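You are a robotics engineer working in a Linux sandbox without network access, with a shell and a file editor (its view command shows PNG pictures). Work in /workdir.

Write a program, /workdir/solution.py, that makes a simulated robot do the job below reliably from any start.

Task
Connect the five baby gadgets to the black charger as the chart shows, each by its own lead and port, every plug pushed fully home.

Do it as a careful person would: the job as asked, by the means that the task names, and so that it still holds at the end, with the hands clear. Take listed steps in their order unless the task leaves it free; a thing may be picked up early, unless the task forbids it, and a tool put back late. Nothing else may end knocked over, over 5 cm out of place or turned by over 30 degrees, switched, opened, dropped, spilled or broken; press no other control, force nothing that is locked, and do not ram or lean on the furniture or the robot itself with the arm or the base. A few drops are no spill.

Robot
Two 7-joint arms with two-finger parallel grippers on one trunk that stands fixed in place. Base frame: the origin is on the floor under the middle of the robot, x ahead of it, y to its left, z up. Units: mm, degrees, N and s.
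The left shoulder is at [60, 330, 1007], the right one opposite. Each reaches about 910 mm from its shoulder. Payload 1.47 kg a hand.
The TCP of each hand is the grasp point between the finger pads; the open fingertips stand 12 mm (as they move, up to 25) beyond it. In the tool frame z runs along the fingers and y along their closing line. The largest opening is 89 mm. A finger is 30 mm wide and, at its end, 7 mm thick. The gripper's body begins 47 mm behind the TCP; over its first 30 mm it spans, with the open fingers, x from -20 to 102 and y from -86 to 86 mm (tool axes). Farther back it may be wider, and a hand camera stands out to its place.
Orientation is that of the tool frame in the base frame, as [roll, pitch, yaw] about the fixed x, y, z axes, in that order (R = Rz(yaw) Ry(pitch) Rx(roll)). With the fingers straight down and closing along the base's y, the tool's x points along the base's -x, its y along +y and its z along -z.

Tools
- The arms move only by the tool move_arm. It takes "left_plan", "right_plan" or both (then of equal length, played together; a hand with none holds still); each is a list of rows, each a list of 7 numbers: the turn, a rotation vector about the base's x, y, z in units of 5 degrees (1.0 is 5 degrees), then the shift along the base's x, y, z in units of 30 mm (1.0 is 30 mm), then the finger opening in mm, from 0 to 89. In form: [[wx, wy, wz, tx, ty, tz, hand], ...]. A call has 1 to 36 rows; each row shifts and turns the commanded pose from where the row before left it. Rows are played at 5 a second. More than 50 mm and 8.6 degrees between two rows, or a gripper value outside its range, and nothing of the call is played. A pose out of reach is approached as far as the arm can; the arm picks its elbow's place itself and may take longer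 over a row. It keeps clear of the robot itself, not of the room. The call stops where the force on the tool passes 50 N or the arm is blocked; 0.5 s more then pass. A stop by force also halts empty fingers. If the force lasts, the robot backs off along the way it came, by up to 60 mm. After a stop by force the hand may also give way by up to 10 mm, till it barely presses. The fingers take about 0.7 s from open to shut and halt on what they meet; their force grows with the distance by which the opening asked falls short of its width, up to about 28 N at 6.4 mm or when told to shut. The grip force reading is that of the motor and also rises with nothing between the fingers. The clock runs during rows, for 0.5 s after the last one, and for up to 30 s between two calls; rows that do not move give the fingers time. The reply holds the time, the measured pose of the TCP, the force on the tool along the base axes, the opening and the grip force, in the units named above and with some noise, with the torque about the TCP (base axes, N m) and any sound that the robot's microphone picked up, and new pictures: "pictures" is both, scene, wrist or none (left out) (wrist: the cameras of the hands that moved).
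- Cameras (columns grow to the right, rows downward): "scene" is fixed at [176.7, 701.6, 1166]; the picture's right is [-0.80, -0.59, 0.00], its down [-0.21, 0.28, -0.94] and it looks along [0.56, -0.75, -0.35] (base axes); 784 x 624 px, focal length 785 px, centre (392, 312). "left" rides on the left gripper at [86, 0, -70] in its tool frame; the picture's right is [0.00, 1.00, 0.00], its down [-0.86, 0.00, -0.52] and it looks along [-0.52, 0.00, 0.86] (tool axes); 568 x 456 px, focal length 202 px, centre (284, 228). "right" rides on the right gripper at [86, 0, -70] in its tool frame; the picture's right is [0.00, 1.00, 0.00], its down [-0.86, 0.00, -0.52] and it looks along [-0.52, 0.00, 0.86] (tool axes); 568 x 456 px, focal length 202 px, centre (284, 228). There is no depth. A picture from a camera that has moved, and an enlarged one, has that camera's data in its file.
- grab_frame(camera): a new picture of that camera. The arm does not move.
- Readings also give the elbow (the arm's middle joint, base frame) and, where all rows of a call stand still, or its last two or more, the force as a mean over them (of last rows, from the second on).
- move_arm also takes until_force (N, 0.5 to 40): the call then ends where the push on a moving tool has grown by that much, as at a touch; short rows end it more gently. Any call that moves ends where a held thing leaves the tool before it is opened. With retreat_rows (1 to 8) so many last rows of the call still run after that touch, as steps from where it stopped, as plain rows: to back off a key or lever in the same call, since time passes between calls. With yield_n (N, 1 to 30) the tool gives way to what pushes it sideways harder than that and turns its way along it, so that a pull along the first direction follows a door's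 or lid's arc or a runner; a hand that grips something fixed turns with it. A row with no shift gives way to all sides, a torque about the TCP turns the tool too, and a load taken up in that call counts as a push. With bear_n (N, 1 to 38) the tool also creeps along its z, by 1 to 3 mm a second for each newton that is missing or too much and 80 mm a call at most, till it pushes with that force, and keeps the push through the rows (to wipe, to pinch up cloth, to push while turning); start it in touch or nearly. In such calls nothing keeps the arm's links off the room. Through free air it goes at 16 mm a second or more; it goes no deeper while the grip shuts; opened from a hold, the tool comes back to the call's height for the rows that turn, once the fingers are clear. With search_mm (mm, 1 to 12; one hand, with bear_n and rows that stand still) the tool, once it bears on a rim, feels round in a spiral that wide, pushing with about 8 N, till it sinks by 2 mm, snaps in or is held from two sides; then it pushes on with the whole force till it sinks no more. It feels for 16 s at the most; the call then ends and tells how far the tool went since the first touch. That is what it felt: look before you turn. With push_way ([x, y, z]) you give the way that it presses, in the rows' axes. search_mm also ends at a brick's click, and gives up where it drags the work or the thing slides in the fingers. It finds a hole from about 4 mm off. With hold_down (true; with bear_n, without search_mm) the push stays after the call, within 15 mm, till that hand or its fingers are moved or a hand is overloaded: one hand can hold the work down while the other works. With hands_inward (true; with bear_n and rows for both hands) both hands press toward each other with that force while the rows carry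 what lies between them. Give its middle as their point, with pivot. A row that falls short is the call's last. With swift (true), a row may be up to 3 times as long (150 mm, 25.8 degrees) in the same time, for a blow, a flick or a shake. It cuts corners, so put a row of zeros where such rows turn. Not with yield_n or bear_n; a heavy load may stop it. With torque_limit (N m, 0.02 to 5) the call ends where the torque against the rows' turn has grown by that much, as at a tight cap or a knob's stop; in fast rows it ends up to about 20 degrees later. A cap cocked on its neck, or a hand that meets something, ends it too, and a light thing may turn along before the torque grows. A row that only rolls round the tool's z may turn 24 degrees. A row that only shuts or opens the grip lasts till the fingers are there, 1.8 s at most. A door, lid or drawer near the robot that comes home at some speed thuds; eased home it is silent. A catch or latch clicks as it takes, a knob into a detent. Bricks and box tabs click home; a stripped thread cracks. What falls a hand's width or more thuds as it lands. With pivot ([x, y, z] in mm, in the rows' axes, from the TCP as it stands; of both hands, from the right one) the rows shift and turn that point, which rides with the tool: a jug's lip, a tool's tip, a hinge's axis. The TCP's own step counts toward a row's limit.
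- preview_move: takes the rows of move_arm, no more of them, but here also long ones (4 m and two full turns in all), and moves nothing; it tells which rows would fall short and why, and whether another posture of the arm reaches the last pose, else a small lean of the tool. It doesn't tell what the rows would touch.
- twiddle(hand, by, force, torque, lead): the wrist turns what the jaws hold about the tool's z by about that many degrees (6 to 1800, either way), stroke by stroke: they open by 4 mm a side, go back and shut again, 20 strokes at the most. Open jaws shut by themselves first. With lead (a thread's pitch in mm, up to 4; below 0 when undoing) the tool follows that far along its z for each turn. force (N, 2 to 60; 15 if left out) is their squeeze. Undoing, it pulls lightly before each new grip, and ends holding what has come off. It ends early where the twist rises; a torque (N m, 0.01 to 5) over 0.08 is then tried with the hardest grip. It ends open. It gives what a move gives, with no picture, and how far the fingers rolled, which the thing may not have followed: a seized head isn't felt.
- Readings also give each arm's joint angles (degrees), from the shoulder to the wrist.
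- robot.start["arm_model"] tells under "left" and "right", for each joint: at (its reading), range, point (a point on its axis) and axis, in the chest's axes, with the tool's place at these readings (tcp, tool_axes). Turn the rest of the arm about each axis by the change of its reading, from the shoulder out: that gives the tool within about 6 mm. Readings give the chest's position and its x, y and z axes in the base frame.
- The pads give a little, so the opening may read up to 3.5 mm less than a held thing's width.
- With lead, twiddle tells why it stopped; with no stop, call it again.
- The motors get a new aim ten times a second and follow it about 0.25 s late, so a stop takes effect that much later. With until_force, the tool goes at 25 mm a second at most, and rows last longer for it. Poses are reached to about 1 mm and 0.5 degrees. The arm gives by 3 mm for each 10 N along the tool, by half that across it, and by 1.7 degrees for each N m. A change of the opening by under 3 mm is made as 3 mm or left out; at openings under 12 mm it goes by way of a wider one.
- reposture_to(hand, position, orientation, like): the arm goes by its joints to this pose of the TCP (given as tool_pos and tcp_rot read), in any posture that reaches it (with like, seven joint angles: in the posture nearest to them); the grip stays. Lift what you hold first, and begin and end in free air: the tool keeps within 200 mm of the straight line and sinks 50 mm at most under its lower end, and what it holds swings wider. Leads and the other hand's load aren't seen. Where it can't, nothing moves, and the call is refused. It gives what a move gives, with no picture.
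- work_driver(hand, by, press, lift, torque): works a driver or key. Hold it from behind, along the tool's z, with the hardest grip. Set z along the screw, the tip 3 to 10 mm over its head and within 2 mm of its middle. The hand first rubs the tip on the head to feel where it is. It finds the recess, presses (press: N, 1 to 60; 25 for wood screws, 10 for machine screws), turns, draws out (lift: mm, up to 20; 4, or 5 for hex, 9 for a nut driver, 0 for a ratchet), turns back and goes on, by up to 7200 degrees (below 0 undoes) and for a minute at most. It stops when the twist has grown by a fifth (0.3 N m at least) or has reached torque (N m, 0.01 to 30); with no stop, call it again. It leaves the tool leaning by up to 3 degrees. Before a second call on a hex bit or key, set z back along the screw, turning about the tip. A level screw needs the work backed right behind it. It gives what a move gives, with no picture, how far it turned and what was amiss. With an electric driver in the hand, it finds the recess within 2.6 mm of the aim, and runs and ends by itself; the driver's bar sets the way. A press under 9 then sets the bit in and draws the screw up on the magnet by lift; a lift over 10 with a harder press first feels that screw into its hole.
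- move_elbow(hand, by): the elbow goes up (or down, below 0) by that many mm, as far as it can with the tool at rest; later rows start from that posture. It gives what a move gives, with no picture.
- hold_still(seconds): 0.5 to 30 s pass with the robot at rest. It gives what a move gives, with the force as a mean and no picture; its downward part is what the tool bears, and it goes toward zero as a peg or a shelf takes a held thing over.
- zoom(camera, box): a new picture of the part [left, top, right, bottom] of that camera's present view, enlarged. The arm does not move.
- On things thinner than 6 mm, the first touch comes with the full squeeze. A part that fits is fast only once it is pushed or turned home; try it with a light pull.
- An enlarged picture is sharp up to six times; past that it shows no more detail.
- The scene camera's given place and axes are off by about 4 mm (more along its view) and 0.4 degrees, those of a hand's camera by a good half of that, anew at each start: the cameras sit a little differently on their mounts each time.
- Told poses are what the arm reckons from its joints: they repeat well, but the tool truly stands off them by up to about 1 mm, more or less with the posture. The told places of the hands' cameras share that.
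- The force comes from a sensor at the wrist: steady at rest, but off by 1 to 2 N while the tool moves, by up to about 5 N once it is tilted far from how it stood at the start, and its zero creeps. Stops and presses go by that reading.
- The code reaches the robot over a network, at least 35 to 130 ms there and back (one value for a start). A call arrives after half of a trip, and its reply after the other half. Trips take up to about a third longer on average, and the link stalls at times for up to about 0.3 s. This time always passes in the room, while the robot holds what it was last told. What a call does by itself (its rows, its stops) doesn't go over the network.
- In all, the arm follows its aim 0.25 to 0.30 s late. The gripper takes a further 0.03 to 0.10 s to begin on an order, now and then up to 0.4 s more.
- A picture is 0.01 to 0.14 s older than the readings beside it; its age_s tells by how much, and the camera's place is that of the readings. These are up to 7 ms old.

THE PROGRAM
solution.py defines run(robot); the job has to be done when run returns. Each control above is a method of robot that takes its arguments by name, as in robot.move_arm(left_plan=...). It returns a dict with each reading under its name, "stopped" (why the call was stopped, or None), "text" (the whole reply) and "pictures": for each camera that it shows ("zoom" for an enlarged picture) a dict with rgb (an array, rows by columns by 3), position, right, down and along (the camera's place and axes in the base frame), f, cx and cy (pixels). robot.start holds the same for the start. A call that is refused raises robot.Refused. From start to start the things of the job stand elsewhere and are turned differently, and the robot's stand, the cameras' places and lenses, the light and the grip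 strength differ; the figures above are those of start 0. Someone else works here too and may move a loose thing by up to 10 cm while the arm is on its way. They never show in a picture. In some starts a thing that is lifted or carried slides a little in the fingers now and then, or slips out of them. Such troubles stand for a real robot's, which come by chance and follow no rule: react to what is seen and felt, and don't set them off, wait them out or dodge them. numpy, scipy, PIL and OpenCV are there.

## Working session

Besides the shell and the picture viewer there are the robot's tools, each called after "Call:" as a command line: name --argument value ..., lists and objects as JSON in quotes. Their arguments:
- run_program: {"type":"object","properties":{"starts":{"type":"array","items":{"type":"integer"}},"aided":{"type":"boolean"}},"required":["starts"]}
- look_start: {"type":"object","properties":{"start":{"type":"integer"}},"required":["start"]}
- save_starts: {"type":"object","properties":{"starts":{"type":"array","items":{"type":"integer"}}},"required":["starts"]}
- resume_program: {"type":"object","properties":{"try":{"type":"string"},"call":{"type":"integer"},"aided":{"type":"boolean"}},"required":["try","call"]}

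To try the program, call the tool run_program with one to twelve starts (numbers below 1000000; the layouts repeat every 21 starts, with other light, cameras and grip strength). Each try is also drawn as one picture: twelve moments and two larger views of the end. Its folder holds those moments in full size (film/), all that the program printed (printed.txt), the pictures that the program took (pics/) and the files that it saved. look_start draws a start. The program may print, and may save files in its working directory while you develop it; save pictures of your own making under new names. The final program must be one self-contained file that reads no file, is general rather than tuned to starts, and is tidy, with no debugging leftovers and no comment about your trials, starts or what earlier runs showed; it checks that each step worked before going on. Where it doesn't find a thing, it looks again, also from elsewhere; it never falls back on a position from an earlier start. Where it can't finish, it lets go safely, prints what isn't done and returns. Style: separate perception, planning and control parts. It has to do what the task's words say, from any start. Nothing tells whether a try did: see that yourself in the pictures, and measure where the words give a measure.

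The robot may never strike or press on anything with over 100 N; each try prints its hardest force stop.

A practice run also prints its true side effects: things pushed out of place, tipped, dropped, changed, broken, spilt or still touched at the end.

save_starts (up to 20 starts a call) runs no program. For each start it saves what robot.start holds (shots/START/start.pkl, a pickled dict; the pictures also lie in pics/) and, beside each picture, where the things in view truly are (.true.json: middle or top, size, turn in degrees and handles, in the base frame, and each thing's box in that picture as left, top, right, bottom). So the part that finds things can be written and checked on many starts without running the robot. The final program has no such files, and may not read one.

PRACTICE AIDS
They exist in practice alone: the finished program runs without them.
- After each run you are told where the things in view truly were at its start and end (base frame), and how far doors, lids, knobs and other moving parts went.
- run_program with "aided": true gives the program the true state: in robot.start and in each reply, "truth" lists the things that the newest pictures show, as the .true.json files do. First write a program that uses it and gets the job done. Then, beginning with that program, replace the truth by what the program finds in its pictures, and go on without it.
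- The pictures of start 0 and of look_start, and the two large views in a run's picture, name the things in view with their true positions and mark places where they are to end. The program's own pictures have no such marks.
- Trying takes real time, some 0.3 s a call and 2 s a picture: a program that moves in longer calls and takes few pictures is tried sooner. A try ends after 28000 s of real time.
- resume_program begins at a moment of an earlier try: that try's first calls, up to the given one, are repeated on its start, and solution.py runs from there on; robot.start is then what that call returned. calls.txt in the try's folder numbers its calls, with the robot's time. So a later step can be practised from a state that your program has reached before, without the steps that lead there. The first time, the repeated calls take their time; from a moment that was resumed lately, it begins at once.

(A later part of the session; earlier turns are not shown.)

```bash
cd /workdir; cat src/p5_job.py
```

```text
# ---------------------------------------------------------------------------------------------
# The job
# ---------------------------------------------------------------------------------------------

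MOST_TRIES = 10
MOST_RESEATINGS = 4
MOST_BROKEN_ROUNDS = 8
# What the perception may raise on a picture that doesn't show the expected things.
UNREADABLE_PICTURE = (ValueError, IndexError, cv2.error)


@dataclass
class Route:
    """The arm for a plug, the whole turns that it adds to each yaw, about where it takes hold, where it can
    lay the plug down, and whether it can also take the plug all the way into its socket."""
    arm: Arm
    turn: float
    grasp_pose: np.ndarray
    stage: np.ndarray
    direct: bool


class Job:
    def __init__(self, robot):
        self.arms = {1: Arm(robot, "left"), -1: Arm(robot, "right")}
        self.table = None
        self.bench = None
        self.leads = []
        self.row_in_doubt = False
        self.setbacks = 0
        self.reseatings = 0
        self.attempted = None

    @property
    def connections(self):
        return [end for lead in self.leads for end in lead.ends]

    @property
    def empty_sockets(self):
        taken = [connection.socket for connection in self.connections if connection.home]
        return [socket for socket in self.bench.sockets if socket not in taken]

    # Moving the hands about

    def lookout(self, side, y=None):
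        y = self.bench.middle + side * 250 if y is None else y
        return np.array([self.bench.face(y) - 50, y, self.bench.table + 230, 0, -5, 0])

    def place_hands(self, poses, settle=0):
        """Brings the hands of {side: pose} to these poses in free air, however their yaw is wound."""
        goals = {}
        for side, pose in poses.items():
            arm = self.arms[side]
            goal = shifted(pose, yaw=unwrap(pose[3], arm.pose[3]) - pose[3])
            goals[arm] = goal if strain(side, goal) < 0.6 else np.array(pose, float)
        for arm in move_together(goals, settle):
            if not arm.reposture(poses[arm.side]):
                raise Setback(f"the {arm.name} hand can't reach its lookout")

    def untwist_arms(self):
        """Brings an arm that has wound itself into an awkward posture back to the plain one."""
        rests = {side: shifted(self.lookout(side), x=-110, z=40) for side in self.arms}
        for side, arm in self.arms.items():
            if arm.is_contorted:
                self.place_hands(rests)
                arm.reposture(rests[side])

    def make_room(self, arm, poses):
        """Moves the other hand out of the way of these poses."""
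        other = self.arms[-arm.side]
        nearest = max(other.side * transform(frame(*pose), (0, 0, up))[1] for pose in poses for up in (0, 200))
        if other.side * other.pose[1] < nearest + 290:
            self.place_hands({other.side: self.lookout(other.side, other.side * (nearest + 300))})

    def choose_arm(self, paths):
        """An arm that can follow one of the paths, and that path with its yaw wound to suit the arm."""
        for side, path in ways_to_reach(paths)[:6]:
            self.make_room(self.arms[side], path)
            if can_follow({self.arms[side]: path}):
                return self.arms[side], path
        raise OutOfReach("neither arm reaches it")

    def choose_first(self, paths):
        """As choose_arm, for the first of the paths that an arm can follow."""
        for path in paths:
            try:
                return self.choose_arm([path])
            except OutOfReach:
                continue
        raise OutOfReach("neither arm reaches it")

    def set_down(self, arm, play=26):
        """Lays what a hand grips on the table, clear of the sockets, and opens the fingers by play.

        With less play a plug that its bent cord turns would wedge between them.
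        """
        back = shifted(arm.pose, x=min(self.bench.face(arm.pose[1]) - 75 - arm.pose[0], 0))
        height = hand_hull(back, arm.width)[:, 2].min() - self.bench.table
        arm.feel(back, force=HARDEST_TUG, pace=SLOW)
        arm.feel(shifted(arm.pose, z=1 - height), force=3, pace=SLOW)
        arm.grip(arm.width + play)

    def withdraw(self, arm):
        """Takes a hand up and away from the things on the table, empty, and opens it."""
        if arm.opening == 0:
            self.set_down(arm)
        if arm.pose[2] < self.bench.table + 150:
            clear = pose_of(frame(*arm.pose) @ frame(z=25), arm.pose[3])
            clear = raised(clear, max(self.bench.table + 75 - clear[2], 0))
            back = min(self.bench.face(clear[1]) - 70, clear[0])
            arm.move(clear, pace=CAREFUL, within=40)
            arm.move(np.array([back, clear[1], self.bench.table + 170, clear[3], 5, 0]), within=np.inf)
        arm.opening = WIDE_OPEN

    # Getting to know the table

    def get_bearings(self):
        """Checks the cameras against the fingers and finds the height of the table."""
        height = min(arm.robot.start[f"{arm.name}_tool_pos"][2] for arm in self.arms.values()) - 40
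        unchecked = list(self.arms.values())
        for ahead, aside in ((550, 210), (510, 150), (590, 270), (550, 100)):
            poses = {side: np.array([ahead, side * aside, height, 0, -20, 0]) for side in self.arms}
            for side, arm in self.arms.items():
                arm.reposture(poses[side])
            self.place_hands(poses, settle=1)
            for arm in list(unchecked):
                arm.correction = np.eye(4)
                view = arm.look(transform(frame(*arm.pose), (0, 0, 5)), 2.25)
                correction = camera_correction(view, arm.width)
                note("correction", arm.name, None if correction is None else pose_of(correction)); dump("cal", view=view, op=arm.read("grip_width"))  #DEV
                if correction is not None:
                    arm.correction = correction
                    unchecked.remove(arm)
            table = table_height(*(arm.look() for arm in self.arms.values()))
            note("table", table)  #DEV
            if table is not None and not unchecked:
                return table
        raise Setback("the leads or the fingers could not be made out")

    def row_scans(self, table, ahead, middle):
        """Gives the empty sockets that are seen along the row, each time from other places."""
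        for back, shift in ((0, 0), (35, 40), (-25, -40), (70, -20)):
            views = []
            for step in (-140, 0, 140):
                self.place_hands({side: (ahead - 115 - back, middle + shift + side * 210 + step, table + 190, 0, 12, 0)
                                  for side in self.arms}, settle=1)
                views += [arm.look((ahead, arm.pose[1], table + 10), 2.0) for arm in self.arms.values()]
            sockets = find_sockets(views, table)
            note("sockets", *[(k.kind[0], k.position.round(1).tolist()) for k in sockets]); dump("row", views=views, table=table)  #DEV
            yield sockets
            if sockets:
                ahead = np.median([socket.position[0] for socket in sockets])

    def find_row(self, table):
        for sockets in self.row_scans(table, ahead=690, middle=0):
            if sockets:
                x, _, z = np.median([socket.position for socket in sockets], axis=0)
                bench = Bench(z - SOCKET_HEIGHT, [socket for socket in sockets if abs(socket.position[0] - x) < 40
                                                  and abs(socket.position[2] - z) < 3])
                if len(bench.ports) == len(bench.gadgets) == len(LEAD_COLOURS):
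                    return bench
        raise Setback("not all sockets were found")

    def update_row(self):
        """Measures the empty sockets anew."""
        bench = self.bench
        self.untwist_arms()
        for found in self.row_scans(bench.table, bench.line[1], bench.middle):
            if bench.relocate(self.empty_sockets, found):
                return
        raise Setback("not all sockets were found again")

    def seat(self, position):
        """Slides a gadget, or the charger, back till it stands square against the rail."""
        x, y, _ = position
        arm = self.arms[1 if y > 0 else -1]
        before = np.array([x - 42, y, self.bench.table + 49, unwrap(0, arm.pose[3]), 25, 0])
        above = shifted(before, x=-25, z=45)
        self.make_room(arm, [before])
        arm.move(shifted(above, z=max(arm.pose[2] - above[2] - 60, 0)), above, before, opening=40)
        arm.feel(shifted(before, x=150), force=16, pace=CREEP)
        note("  seat", position, arm.pose, arm.read("ft_force"))  #DEV
        arm.move(shifted(arm.pose, x=-12), above)

    def square_row(self, sockets):
        """Seats the things that these sockets belong to, and again any that still stand out."""
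        bench = self.bench
        for _ in range(3):
            things = [socket for socket in bench.gadgets if socket in sockets and socket in self.empty_sockets]
            if any(port in sockets for port in bench.ports):
                middle_first = [bench.ports[index] for index in (2, 1, 3, 0, 4)]
                things += [port for port in middle_first if port in self.empty_sockets][:1]
            if not things:
                return
            self.untwist_arms()
            for side, arm in self.arms.items():
                for socket in sorted(things, key=lambda socket: abs(socket.position[1])):
                    if (socket.position[1] > 0) == (side > 0):
                        self.seat(socket.position)
                self.withdraw(arm)
            self.update_row()
            sockets = bench.standing_out

    def read_leads(self):
        arm, bench = self.arms[1], self.bench
        y = bench.ports[2].position[1]
        for aside, up, tilt in ((130, 350, 45), (70, 330, 42), (20, 310, 48)):
            pose = np.array([bench.face(y) - 75, y + aside, bench.table + up, 0, tilt, 0])
            self.make_room(arm, [pose])
            self.place_hands({1: pose})
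            view = arm.look((bench.face(y) + 190, y, bench.table + 220), 2.0)
            dump("chart", view=view)  #DEV
            chart = read_chart(view)
            leads = chart and assign_sockets(chart, bench)
            if leads:
                return leads
        raise Setback("the chart could not be read")

    def survey(self):
        """Maps the leads on the table, from other places after each setback."""
        bench = self.bench
        aside, back = ((0, 0), (50, 20), (-50, -10))[self.setbacks % 3]
        self.untwist_arms()
        self.place_hands({side: shifted(self.lookout(side), x=-back, y=aside) for side in self.arms})
        views = [arm.look((bench.face(arm.pose[1]) - 120, arm.pose[1] + half, bench.table), 2.4)
                 for arm in self.arms.values() for half in (-150, 150)]
        face = bench.face(bench.middle)
        dump("survey", views=views, bench=bench, leads=self.leads)  #DEV
        return TableMap(views, bench.table, (face - 260, bench.middle - 560), (face - 4, bench.middle + 560))

    def look_down(self, arm, grasp_pose, point):
        """Maps the table round a point, from above the pose in which the hand is to take hold there."""
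        over = raised(grasp_pose, 110)
        arm.move(shifted(over, z=60), over, opening=50, settle=1)
        high = np.minimum(point[:2] + 110, (self.bench.face(point[1]) - 3, np.inf))
        return TableMap([arm.look(point[:3], 2.8)], self.bench.table, point[:2] - 110, high)

    # Laying a lead out better

    def take(self, arm, planner, colour, grip, pose, widths):
        """Looks at a lead round a point, from above about that pose, and grips it as the planner says."""
        self.attempted = grip
        near = self.look_down(arm, pose, np.append(grip, self.bench.table))
        grasp = planner(near, colour, grip, pose[3], self.bench)
        if grasp is None:
            dump("lost", views=near.views, plug=grip, colour=colour, bench=self.bench)  #DEV
            raise Setback("there is no place to take hold")
        arm.land(grasp, spare_cords=widths[0] > CORD_THICKNESS)
        arm.close(np.mean(widths))
        note("  took", arm.width)  #DEV
        if not widths[0] < arm.width < widths[1]:
            arm.grip(grasp.opening)
            raise Setback("the fingers are not closed on it alone")
        arm.press(raised(arm.pose, 5))

    def drag(self, drag, table_map):
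        """Takes a lead by its cord and shifts it over the table."""
        bench, colour = self.bench, drag.lead.colour
        self.attempted = drag.grip
        grasps = [plan_cord_grasp(table_map, colour, drag.grip, heading, bench) for heading in (0, 180)]
        poses = [grasp.pose for grasp in grasps if grasp]
        arm, (_, pose, _) = self.choose_arm([[raised(pose, 170), pose, drag_goal(pose, drag.shift, bench)]
                                             for pose in poses])
        note("pick", "Drag", colour, arm.name, drag.grip, drag.shift, pose)  #DEV
        self.take(arm, plan_cord_grasp, colour, drag.grip, pose, (0.5, CORD_THICKNESS + 2))
        carry({arm: [drag_goal(arm.pose, (0, 0), bench), drag_goal(arm.pose, drag.shift, bench)]})
        self.set_down(arm, play=12)

    def lift(self, lift, table_map):
        """Takes a lead by both plugs, with the cameras turned outward, and lays it down elsewhere."""
        bench, colour, arms = self.bench, lift.lead.colour, list(self.arms.values())
        note("pick", "Hoist", colour, "both", lift.grips.ravel(), lift.goals.ravel(), lift.slant, np.linalg.norm(np.diff(lift.goals, axis=0)) - np.linalg.norm(np.diff(lift.grips, axis=0)))  #DEV
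        poses = []
        for arm, grip in zip(arms, lift.grips):
            self.attempted = grip
            grasp = plan_lifting_grasp(table_map, colour, grip, 270 * arm.side, bench)
            if grasp is None:
                raise Setback("there is no place to take hold")
            poses.append(grasp.pose)
        if not can_follow({arm: [raised(pose, 170), pose, *path]
                           for arm, pose, path in zip(arms, poses, lifting_paths(poses, lift, bench))}):
            raise OutOfReach("the hands can't lift it together")
        if move_together({arm: raised(pose, 170) for arm, pose in zip(arms, poses)}):
            raise Setback("the hands did not get above it")
        for arm, grip, pose in zip(arms, lift.grips, poses):
            self.take(arm, plan_lifting_grasp, colour, grip, pose, (PLUG_THICKNESS - 2, PLUG_WIDTH["large"] + 3))
        carry(dict(zip(arms, lifting_paths([arm.pose for arm in arms], lift, bench))))
        dump("lifted", views=[arm.look() for arm in arms])  #DEV
        for arm in arms:
            self.set_down(arm, play=12)

    def fetch(self, fetch):
        """Takes a plug that hangs in front of the table, and lays it back on it."""
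        self.attempted = fetch.edge[:2]
        guess = fetch.edge - (25, 0, 100)
        paths = [fetching_path(guess, goal, fetch.edge) for goal in fetch.goals]
        arm, path = self.choose_first(paths)
        turn = path[0][3]
        lookout = np.array([*(fetch.edge + (-70, 0, 10)), turn, 15, 0])
        note("pick", "Fetch", fetch.lead.colour, arm.name, fetch.edge, path[-1])  #DEV
        arm.move(shifted(lookout, z=150, tilt=-10))
        views = []
        for aside in (-45, 45):
            arm.move(shifted(lookout, y=aside), settle=2)
            views.append(arm.look(guess, 1.3))
        plug = find_hanging_plug(views, fetch.lead.colour, fetch.edge)
        dump("hanging", views=views, colour=fetch.lead.colour, edge=fetch.edge); note("  hanging", plug)  #DEV
        try:
            if plug is None:
                raise Setback("its plug is not to be seen below the table's edge")
            before, grasp, *onward = (shifted(pose, yaw=turn) for pose in
                                      fetching_path(plug, shifted(path[-1], yaw=-turn), fetch.edge))
            arm.move(before, opening=50)
            arm.feel(grasp, force=3, pace=SLOW)
            dump("fetching", view=arm.look())  #DEV
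            arm.grip(0)
            note("  took", arm.width)  #DEV
            if arm.width < 1:
                raise Setback("the fingers missed the hanging plug")
            carry({arm: onward})
        except Setback:
            arm.grip(50)
            arm.move(shifted(arm.pose, x=min(lookout[0] - arm.pose[0], 0)), shifted(lookout, z=150, tilt=-10), within=np.inf)
            raise
        dump("fetched", view=arm.look())  #DEV
        self.set_down(arm)

    def roll_over(self, plug):
        """Lays a plug that stands on its side on its broad face."""
        arm, (high, start, *rolling, resting) = self.choose_arm(rolling_paths(plug, self.bench))
        note("  roll", arm.name, start, resting)  #DEV
        arm.move(high, raised(start, 30), opening=PLUG_THICKNESS + 12)
        if arm.feel(start, force=3, pace=SLOW):
            raise Setback("the fingers came down on something")
        arm.grip(0)
        if abs(arm.width - PLUG_THICKNESS) > 2:
            note("  width", arm.width)  #DEV
            raise Setback("the fingers are not closed on the plug alone")
        for pose in rolling:
            if arm.feel(pose, force=8, pace=CAREFUL):
                note("  roll stopped", arm.pose, arm.read("ft_force"), arm.reply["stopped"])  #DEV
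                break
            dump("roll", view=arm.look())  #DEV
        arm.feel(resting, force=3, pace=CREEP)
        # The lower finger stays where it is as the hand opens, and is then drawn from under the plug.
        _, across, up = frame(*arm.pose)[:3, :3].T
        opened = shifted(arm.pose, *(4.5 * np.sign(across[2]) * across))
        arm.opening = PLUG_THICKNESS + 8
        arm.press(opened, opened, opened, shifted(opened, *(30 * up[:2]), 3))

    # Making a connection

    def inspect(self, arm, lead, plug, grasp_pose):
        """Looks at a plug from above and from close by; gives its shape, its pose and a map round it."""
        near = self.look_down(arm, grasp_pose, plug)
        sighting, views = near.plug_near(lead.colour, plug), list(near.views)
        if sighting is None:
            dump("lost", views=near.views, plug=plug, colour=lead.colour, bench=self.bench)  #DEV
            raise Setback("it is no longer where it was")
        sighting.pose[3] = unwrap(sighting.pose[3], plug[3], 180)
        sizes = [end.size for end in lead.ends if not end.home]
        shape, plug, support = fit_lying_plug(views, sighting, sizes)
        over = plan_grasp(plug, shape.width, grasp_pose[4], self.bench)
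        if over is not None:
            arm.move(raised(over.pose, 30), opening=over.opening + 8, settle=2)
            views.append(arm.look(plug[:3], 5.0))
            shape, plug, support = fit_lying_plug(views, sighting, sizes)
        dump("lying", views=views, sighting=sighting, bench=self.bench, shape=shape, plug=plug)  #DEV
        if support < 0.35:
            raise Setback("it can't be made out")
        if lies_across(views[-1], lead.colour, shape, plug):
            raise Setback("another lead lies on it")
        return shape, plug, near

    def close_on(self, arm, colour, shape, plug, opening):
        """Grips the plug between the fingers, once more if it doesn't sit where it should."""
        height = arm.pose[2]
        for last in (False, False, True):
            arm.close(shape.width)
            view = arm.look(transform(frame(*arm.pose), (0, 0, -FINGER_REACH)), 5.0)
            hold = Hold(arm, colour, shape, pose_of(np.linalg.inv(view.hand) @ frame(*plug)))
            hold.measure(view)
            if last or 2.5 < hold.sticks_out < 8:
                return hold
            note("  regrip", hold.sticks_out)  #DEV
            plug = hold.plug
            arm.press(shifted(arm.pose, z=height - arm.pose[2]), pace=CREEP)
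            arm.grip(opening)
            arm.press(advanced(arm.pose, hold.sticks_out - PLUG_STICKS_OUT), pace=CREEP)

    def lay_down(self, hold, pose):
        """Carries a held plug to where it is to lie with that pose, and lets go."""
        note("  lay down", pose)  #DEV
        goal = hold.hand_for(frame(*shifted(pose, z=20)), pose[3])
        carry({hold.arm: carry_path(hold.arm.pose, goal, self.bench)})
        self.set_down(hold.arm)

    def plug_in(self, hold, connection, turn):
        """Carries a held plug to its socket, pushes it home and lets go; False if it must be gripped anew."""
        arm, bench, socket = hold.arm, self.bench, connection.socket
        tip = TIP_LENGTH[socket.kind]

        def hand_at(position, gap):
            return hold.hand_for(plug_in_socket(position, bench.yaw, tip + gap), turn)

        carry({arm: carry_path(arm.pose, hand_at(socket.position, STAND_OFF), bench)})
        for _ in range(2):
            arm.move(hand_at(socket.position, STAND_OFF), pace=SLOW, settle=2, within=4)
            view = arm.look(0.6 * hold.plug[:3] + 0.4 * socket.position, 4.6)
            if not (hold.measure(view) and hold.is_sound):
                return False
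            position = refine_socket(view, socket, bench.yaw)
            if position is None:
                break
            bench.slide(socket, position[1])
            insertion = Insertion(hold, tip)
            for gap in (14, 5):
                arm.move(hand_at(position, gap), pace=SLOW, within=4)
            note("  aim", hand_at(position, 0)[0] % 100, arm.measured(turn) - hand_at(position, 5)); mark("before push")  #DEV
            if insertion.run():
                connection.home, connection.snapped = True, arm.heard_snap
                arm.grip(hold.shape.width + 8)
                return True
            dump("missed", view=arm.look(position, 6))  #DEV
            arm.press(shifted(arm.pose, x=-20))
        note("PRINT socket missed")  #DEV
        self.row_in_doubt = True
        return False

    def choose_route(self, lead, connection, plug, forecast):
        """How a lying plug is best taken to its socket, or else to a stage on the way there."""
        tilts = GRASP_TILTS[connection.size] + (UTMOST_TILT,) * (connection.detours > 1)
        grasps = [plan_grasp(plug, PLUG_WIDTH[connection.size], tilt, self.bench) for tilt in tilts]
        grasps = [grasp for grasp in grasps if grasp]
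        if not grasps:
            raise Setback("there is no room for the fingers")
        retreat = forecast.regripping_pose(lead, connection, plug)
        ways = [(connecting_path(plug, grasp, connection.socket, self.bench), retreat, True) for grasp in grasps]
        ways += [(moving_path(plug, grasps[0], [frame(*stage)], self.bench), stage, False)
                 for stage in forecast.staging_poses(lead, connection, plug)]
        for path, stage, direct in ways:
            try:
                arm, wound = self.choose_arm([path])
            except OutOfReach:
                continue
            turn = wound[1][3] - path[1][3]
            return Route(arm, turn, wound[1], shifted(stage, yaw=turn), direct)
        raise OutOfReach("neither arm reaches it")

    def connect(self, lead, connection, sighting, forecast):
        """One try at a plug: it ends at home, or lying on the table for the next try."""
        plug = np.array([*sighting.pose[:3], unwound_yaw(lead, connection, sighting.pose[3]), 0, 0])
        route = self.choose_route(lead, connection, plug, forecast)
        arm = route.arm
        note("pick", connection, arm.name, route.turn, "" if route.direct else "MOVE", "tilt", route.grasp_pose[4])  #DEV
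        connection.detours += not route.direct
        if not (route.direct or lead.is_tied) and connection.detours == 1:
            # Changing hands is safer with the other end plugged in, so the order is weighed once more.
            return
        shape, plug, near = self.inspect(arm, lead, shifted(plug, yaw=route.turn), route.grasp_pose)
        if shape.on_side and not (connection.socket.kind == "round" and lead.other(connection).home):
            self.withdraw(arm)
            self.roll_over(plug)
            return
        lead.known_sizes.append((plug[:2], shape.size))
        if shape.size != connection.size:
            note("PRINT other one")  #DEV
            return
        grasp = plan_grasp(plug, shape.width, route.grasp_pose[4], self.bench, *other_leads(near, lead.colour))
        if grasp is None:
            raise Setback("there is no room for the fingers")
        arm.land(grasp, spare_cords=True)
        hold = self.close_on(arm, lead.colour, shape, plug, grasp.opening)
        arm.press(advanced(arm.pose, -10, 5), raised(advanced(arm.pose, -10), 22))
        if not (route.direct and hold.is_sound and self.plug_in(hold, connection, route.turn)):
            self.lay_down(hold, route.stage)
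            lead.known_sizes.append((route.stage[:2], shape.size))

    # The whole

    def prepare(self):
        self.table = self.table or self.get_bearings()
        if self.bench is None:
            self.bench = self.find_row(self.table)
            self.row_in_doubt = True
            self.square_row(self.bench.sockets)
            self.row_in_doubt = False
        self.leads = self.read_leads()

    def act(self, table_map, sightings, places):
        """Does what is best done next, and remembers where that fails."""
        forecast = Forecast(self.leads, places, table_map, self.bench)
        action = forecast.next_action()
        lead = next((lead for lead in self.leads if action in lead.ends), None) or action.lead
        try:
            if isinstance(action, Connection):
                action.tries += 1
                self.attempted = places[action]
                if action not in sightings:
                    raise Setback("its plug is not to be seen")
                self.connect(lead, action, sightings[action], forecast)
            elif isinstance(action, Fetch):
                lead.fetches += 1
                self.fetch(action)
            else:
                lead.moves += 1
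                (self.lift if isinstance(action, Lift) else self.drag)(action, table_map)
        except Setback as setback:
            self.setbacks += 1
            self.row_in_doubt |= isinstance(setback, Caught)
            lead.bad_places.append(self.attempted)
            print(f"{lead}: {setback}")

    def clear_hands(self):
        for arm in self.arms.values() if self.bench else ():
            self.withdraw(arm)

    def round(self):
        """Surveys the table and does one thing; tells whether there was anything left to try."""
        self.clear_hands()
        if not self.leads:
            self.prepare()
        checkpoint(self)  #DEV
        if self.row_in_doubt:
            self.row_in_doubt = False
            self.update_row()
            self.square_row(self.bench.standing_out)
        table_map = self.survey()
        sightings = {end: seen for lead in self.leads for end, seen in match_plugs(lead, table_map).items()}
        note("survey", *[f"{c.size[0]}{c.colour[0]}{s.pose[[0, 1, 3]].round().astype(int).tolist()}{s.breadth:.0f}" for c, s in sightings.items()])  #DEV
        for end in self.connections:
            if end.pulled_to is not None and self.reseatings < MOST_RESEATINGS:
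                self.reseatings += 1
                self.seat(end.pulled_to + (PLUG_LENGTH / 2, 0, 0))
                self.bench.slide(end.socket, end.pulled_to[1])
                return True
        if all(end.home or end.tries >= MOST_TRIES for end in self.connections):
            return False
        places = {end: place for lead in self.leads for end, place in plug_places(lead, sightings, table_map).items()
                  if end.tries < MOST_TRIES}
        if not places:
            raise Setback("the loose leads are not to be seen")
        self.act(table_map, sightings, places)
        return True

    def work(self):
        for _ in range(MOST_BROKEN_ROUNDS):
            try:
                while self.round():
                    pass
                return
            except (Setback, *UNREADABLE_PICTURE) as setback:
                self.setbacks += 1
                if not isinstance(setback, Setback): note(_tb.format_exc())  #DEV
                print(setback)

    def finish(self):
        """Leaves the hands empty and clear, and tells what isn't done."""
        try:
            self.clear_hands()
        except Setback as setback:
            print(setback)
        undone = [str(end) for end in self.connections if not (end.home and end.snapped)]
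        if self.leads and not undone:
            print("All ten plugs are home.")
        else:
            print("Not pushed home: " + (", ".join(undone) or "all plugs"))


def run(robot):
    job = Job(robot)
    restore(job)  #DEV
    job.work()
    job.finish()
```

```bash
cd /workdir; sed -n 1,380p src/p3_planning.py
```

```text
# ---------------------------------------------------------------------------------------------
# Planning: what goes where, and in which order
# ---------------------------------------------------------------------------------------------

SHOULDER = np.array([60.0, 330.0])
WRIST_BEHIND_HAND = 245.0
WRIST_REACH = 715.0
CHARGER_HEIGHT = 74.0
GADGET_HEIGHT = 165.0
# A depth is a distance in front of the row of sockets.
TABLE_DEPTH = 200.0
HANGING_DEPTH = 80.0
STAGING_DEPTH = 120.0
BEND_DEPTH = 130.0
LEAST_HAND_GAP = 220.0
MOST_MOVES = 9
MOST_FETCHES = 4


@dataclass(eq=False)
class Connection:
    """One plug and the socket that it belongs in. A detour is a try at which no one arm could take it there;
    pulled_to is where it is seen if its lead has pulled the gadget out of the row."""
    colour: str
    size: str
    socket: Socket
    home: bool = False
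    snapped: bool = False
    tries: int = 0
    detours: int = 0
    pulled_to: np.ndarray = None

    def __str__(self):
        return f"{self.size} {self.colour} plug"

    @property
    def seat(self):
        """Where the middle of the plug is once it is home."""
        return self.socket.position - (PLUG_LENGTH / 2, 0, 0)


@dataclass(eq=False)
class Lead:
    """A lead with its two connections, the places at which taking hold of it has failed, and
    (place, size) of the plugs that have been looked at closely."""
    colour: str
    ends: tuple
    length: float = 250.0
    moves: int = 0
    fetches: int = 0
    bad_places: list = field(default_factory=list)
    known_sizes: list = field(default_factory=list)

    def __str__(self):
        return f"{self.colour} lead"

    def other(self, end):
        return self.ends[self.ends[0] is end]

    @property
    def is_tied(self):
        return any(end.home for end in self.ends)

    @property
    def tether(self):
        """How far the loose plug can lie from the bend of the cord that leaves the other one's socket."""
        return np.sqrt((self.length - 57) ** 2 - (BEND_DEPTH - PLUG_LENGTH / 2) ** 2)

    def loop(self):
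        """How the cord will lie once both plugs are home."""
        first, last = (end.seat[:2] for end in self.ends)
        share = np.linspace(0, 1, 80)[:, None]
        weights = (1 - share) ** (3, 2, 1, 0) * share ** (0, 1, 2, 3) * (1, 3, 3, 1)
        bows = [weights @ [first, first - (out, 0), last - (out, 0), last] for out in range(100, 260, 10)]
        return min(bows, key=lambda bow: abs(np.linalg.norm(np.diff(bow, axis=0), axis=1).sum() + 8 - self.length))


@dataclass
class Bench:
    """The table's height and the row of sockets, from the robot's left to its right."""
    table: float
    sockets: list

    @property
    def ports(self):
        return [socket for socket in self.sockets if socket.kind == "port"]

    @property
    def gadgets(self):
        return [socket for socket in self.sockets if socket.kind != "port"]

    @property
    def middle(self):
        return (self.sockets[0].position[1] + self.sockets[-1].position[1]) / 2

    @property
    def line(self):
        """Slope and offset of the line along which most of the fronts stand."""
        x, y, _ = np.transpose([socket.position for socket in self.gadgets])
        slope = np.median([(x[i] - x[k]) / (y[i] - y[k]) for i in range(len(x)) for k in range(i)])
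        return slope, np.median(x - slope * y)

    @property
    def yaw(self):
        return -np.degrees(np.arctan(self.line[0]))

    @property
    def standing_out(self):
        return [socket for socket in self.sockets
                if np.polyval(self.line, socket.position[1]) - socket.position[0] > 2.5]

    def slide(self, socket, y):
        """Takes over that a socket has moved along the row, and with a port the whole charger."""
        shift = (0, y - socket.position[1], 0)
        for moved in self.ports if socket.kind == "port" else [socket]:
            moved.position = moved.position + shift

    def relocate(self, sockets, found):
        """Takes over what was found for these sockets; tells whether each of them was among it."""
        def mismatch(old, new):
            x, y, z = new.position - old.position
            return x ** 2 + y ** 2 + 1e6 * (abs(z) > 4 or (old.kind == "port") != (new.kind == "port"))

        costs = np.array([[mismatch(old, new) for new in found] for old in sockets])
        rows, columns = linear_sum_assignment(costs.reshape(len(sockets), len(found)))
        if len(rows) < len(sockets) or np.any(costs[rows, columns] > 120 ** 2):
            return False
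        shifts = [found[column].position - old.position for old, column in zip(sockets, columns) if old.kind == "port"]
        # The ports move as one; if they seem not to, one has been taken for another.
        if shifts and np.ptp(shifts, axis=0)[1] > PORT_PITCH / 2:
            return False
        for port in self.ports if shifts else ():
            port.position = port.position + np.mean(shifts, axis=0)
        for old, column in zip(sockets, columns):
            old.position, old.kind, old.label = found[column].position, found[column].kind, found[column].label
        return True

    def face(self, y):
        """How far ahead the fronts of the gadgets stand."""
        x, ys, _ = np.transpose([socket.position for socket in self.sockets[::-1]])
        return np.interp(y, ys, x)

    def depth(self, points):
        return self.face(points[..., 1]) - points[..., 0]

    def clearance(self, points):
        """The least distance by which points stay in front of the gadgets or above them."""
        over_charger = np.abs(points[:, 1] - self.ports[2].position[1]) < 3 * PORT_PITCH - 6
        top = self.table + np.where(over_charger, CHARGER_HEIGHT, GADGET_HEIGHT)
        return np.maximum(self.depth(points), points[:, 2] - top).min()


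def assign_sockets(chart, bench):
    """The leads with the sockets that the chart gives them; None if its names can't be told apart."""
    likeness = np.array([[word_likeness(word, socket.label) for socket in bench.gadgets] for _, word in chart])
    rows, columns = linear_sum_assignment(-likeness)
    note("likeness", columns, (100 * likeness[rows, columns]).round())  #DEV
    if np.sort(likeness[rows, columns])[1] < 0.6:
        return None
    return [Lead(colour, (Connection(colour, "large", port), Connection(colour, "small", bench.gadgets[column])))
            for (colour, _), port, column in zip(chart, bench.ports, columns)]


def match_plugs(lead, table_map):
    """{open connection: sighting} for a lead's loose plugs; notes where a plug has left its seat."""
    plugs = table_map.plugs(lead.colour)
    seen = [plug for plug in plugs if not any(end.home and table_map.shadows(plug, end.seat) for end in lead.ends)]
    for end in lead.ends:
        end.pulled_to = None
        if end.home and seen and not (table_map.shows(lead.colour, end.seat)
                                      or any(table_map.shadows(plug, end.seat) for plug in plugs)):
            one_too_many = len(seen) > sum(not each.home for each in lead.ends)
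            places = np.array([table_map.held_up(plug, end.seat[2]) for plug in seen])
            distances = np.linalg.norm(places - end.seat, axis=1)
            note("  not seen at home", end, places, distances)  #DEV
            # A plug that has snapped in takes its gadget along sooner than it comes out.
            if end.snapped and distances.min() < (120 if one_too_many else 60):
                end.pulled_to = places[distances.argmin()]
                del seen[distances.argmin()]
            elif one_too_many:
                end.home = False
    waiting = [end for end in lead.ends if not end.home]

    def mismatch(end, sighting):
        sizes = [size for place, size in lead.known_sizes if np.linalg.norm(place - sighting.pose[:2]) < 15]
        width = PLUG_WIDTH[sizes[-1]] if sizes else sighting.breadth - 0.5
        return (width - PLUG_WIDTH[end.size]) ** 2 + 0.005 * abs(sighting.pose[1] - end.seat[1])

    costs = np.array([[mismatch(end, sighting) for sighting in seen] for end in waiting], float)
    matched = {waiting[row]: seen[column]
               for row, column in zip(*linear_sum_assignment(costs.reshape(len(waiting), len(seen))))}
    if len(matched) == 2:
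        first, second = (sighting.pose[:2] for sighting in matched.values())
        lead.length = max(lead.length, np.linalg.norm(first - second))
    return matched


def plug_places(lead, sightings, table_map):
    """Where a lead's loose plugs lie. One that is hidden is put at the far end of its cord, a bad place."""
    places = {end: sightings[end].pose[:2] for end in lead.ends if end in sightings}
    cord = table_map.points(lead.colour)
    for end in lead.ends:
        if not end.home and end not in places and len(cord):
            other = lead.other(end)
            places[end] = cord[np.linalg.norm(cord - places.get(other, other.seat[:2]), axis=1).argmax()]
            lead.bad_places.append(places[end])
            note("  hidden", end, places[end])  #DEV
    return places


def nearness(places, points, margin):
    """1 for places within the margin of any of the points, and 0 for those well beyond it."""
    if len(points) == 0:
        return np.zeros(places.shape[:-1])
    return np.exp(-(np.maximum(cKDTree(points).query(places)[0] - margin, 0) / 11) ** 2)


def ramp(value, start, width):
    return np.maximum((value - start) / width, 0)


def overreach(side, places):
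    """The trouble of places that are far from an arm's shoulder."""
    return ramp(np.linalg.norm(places - SHOULDER * [1, side], axis=-1), WRIST_REACH - 40, 15)


def hanging_leg(connection):
    """Points under the part of a plugged-in cord that doesn't rest on the table."""
    return connection.socket.position[:2] - np.outer(np.arange(0, HANGING_DEPTH, 5), (1, 0))


def bend(connection):
    return connection.socket.position[:2] - (BEND_DEPTH, 0)


@dataclass
class Obstacle:
    """A lead as it is in the way of the others: (points, margin, weight) parts, and its loop if closed."""
    parts: list
    loop: np.ndarray = None

    def crowding(self, places):
        return np.max([weight * nearness(places, points, margin) for points, margin, weight in self.parts], axis=0)

    def encloses(self, places):
        x, y = self.loop[np.argsort(self.loop[:, 1])].T
        return places[..., 0] > np.interp(places[..., 1], y, x, left=np.inf, right=np.inf) - 6

    def snag(self, places, anchors, goal):
        """How badly a cord from places to anchors, lying under the loop, would wrap it on the way to goal."""
        if self.loop is None:
            return 0.0
        cords = np.linspace(places, anchors + 0 * places, 16)
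        doubled_back = (cords[..., 1] - goal[1]) * np.sign(places[:, 1] - goal[1])
        passed = self.encloses(cords) & (np.abs(cords[..., 1] - goal[1]) < np.abs(places[:, 1] - goal[1]) + 1)
        return np.minimum(ramp(np.max(doubled_back * passed, axis=0), 10, 60), 1.2)


class Layings:
    """Many ways at once of laying down a straight lead that runs along y: each turns and shifts it."""

    def __init__(self, centres, slants):
        self.centres = centres
        self.rotations = Rotation.from_euler("z", slants[:, None], degrees=True).as_matrix()[:, :2, :2]

    def laid(self, points):
        return np.einsum("nij,...j->...ni", self.rotations, points) + self.centres

    def origins(self, places):
        return np.einsum("nji,nj->ni", self.rotations, places - self.centres)


@dataclass
class LaidObstacle(Obstacle):
    """A straight lead as it is in the way after each of the layings."""
    layings: Layings = None

    def crowding(self, places):
        return super().crowding(self.layings.origins(places))


@dataclass(eq=False)
class Drag:
    """Taking a lead by its cord, at grip, and shifting it over the table."""
    lead: Lead
    grip: np.ndarray
    shift: np.ndarray


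@dataclass(eq=False)
class Lift:
    """Taking a lead by its plugs, at grips, with the left and the right hand, and laying them at goals."""
    lead: Lead
    grips: np.ndarray
    goals: np.ndarray
    slant: float


@dataclass(eq=False)
class Fetch:
    """Taking a plug that hangs below a point of the table's edge, and laying it with one of the goal poses."""
    lead: Lead
    edge: np.ndarray
    goals: list


class Forecast:
    """Finds the order of the leads in which they hook, bury and snag one another least.

    places holds where the plug of each open connection lies. A trouble of 1 is about a failed try.
    """

    def __init__(self, leads, places, table_map, bench):
        self.places, self.table_map, self.bench = places, table_map, bench
        self.open = [lead for lead in leads if any(end in places for end in lead.ends)]
        self.now = {lead: self.as_it_lies(lead) for lead in leads}
        self.closed = {lead: Obstacle([(lead.loop(), 16, 1.0), *((hanging_leg(end), 20, 1.5) for end in lead.ends)],
                                      lead.loop()) for lead in self.open}
        self.crossings = {(upper, lower): 1.0 for lower in self.open for colour in table_map.lying_on(lower.colour)
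                          for upper in leads if upper.colour == colour}
        self.troubles = {lead: self.trouble(lead, self.loose_places(lead), self.now, self.crossings)
                         for lead in self.open}

    def loose_places(self, lead):
        return {end: self.places[end][None] for end in lead.ends if end in self.places}

    def as_it_lies(self, lead):
        home = [end for end in lead.ends if end.home]
        cord = self.table_map.points(lead.colour)
        cord = cord[self.bench.depth(cord) > HANGING_DEPTH - 20] if len(home) == 2 else cord
        parts = [(cord, 14, 1.0) if home else (cord, 11, 0.35),
                 ([self.places[end] for end in lead.ends if end in self.places], 25, 1.0),
                 *((hanging_leg(end), 20, 1.5) for end in home)]
        return Obstacle(parts, lead.loop() if len(home) == 2 else None)

    def remoteness(self, places):
        """The trouble of places at the table's edge or too far aside for the cameras."""
        return (ramp(self.bench.depth(places), TABLE_DEPTH - 15, 15)
                + ramp(np.abs(places[..., 1] - self.bench.middle), 470, 40))

    def awkwardness(self, lead, places):
        """The trouble of taking hold at places, whatever the other leads do."""
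        depth = self.bench.depth(places)
        return (np.minimum(ramp(-depth, -44, 12), 1.5) + ramp(-depth, -64, 150) + self.remoteness(places)
                + sum(0.7 * nearness(places, [bad], 12) for bad in lead.bad_places))

    def entanglement(self, lead, other, crossings):
        """The trouble of moving a lead along the table while it lies under the other one, or on it."""
        return (2.0 * (other in self.open) * crossings.get((other, lead), 0)
                + 0.7 * (not lead.is_tied) * crossings.get((lead, other), 0))

    def trouble(self, lead, places, now, crossings):
        """For candidate places of a lead's loose plugs: a function that, given the leads that are closed
        before it, tells the trouble of beginning with either end."""
        others = [other for other in now if other is not lead]
        own, by_other = {}, {}
        for first, place in places.items():
            second = lead.other(first)
            picks = [(first, place, places.get(second, bend(second)))]
            own[first] = 0.0
            if second in places:
                offset = places[second] - bend(first)
                distance = np.linalg.norm(offset, axis=1)
                trailed = bend(first) + offset * np.minimum(lead.tether / distance, 1)[:, None]
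                picks.append((second, trailed, bend(first)))
                # A slack cord pushes the loose plug about, even over the edge; a taut one trails it past the others.
                pushing = np.minimum(ramp(lead.tether - distance, 25, 110), 0.7)
                own[first] = (pushing * (1 + ramp(self.bench.depth(places[second]), 110, 25))
                              + ramp(distance, lead.tether, 1000) + 0.7 * (first.detours > 0))
            own[first] += sum(self.awkwardness(lead, at) for _, at, _ in picks)
            for other in others:
                loose, closed = (
                    sum(obstacle.crowding(at) + obstacle.snag(at, anchor, end.seat) for end, at, anchor in picks)
                    for obstacle in (now[other], self.closed.get(other, now[other])))
                by_other[first, other] = loose + self.entanglement(lead, other, crossings), closed
        delay = 0.3 * lead.is_tied
        return lambda before: {first: own[first] + delay * len(before)
                               + sum(by_other[first, other][other in before] for other in others) for first in places}

    def totals(self, troubles):
```

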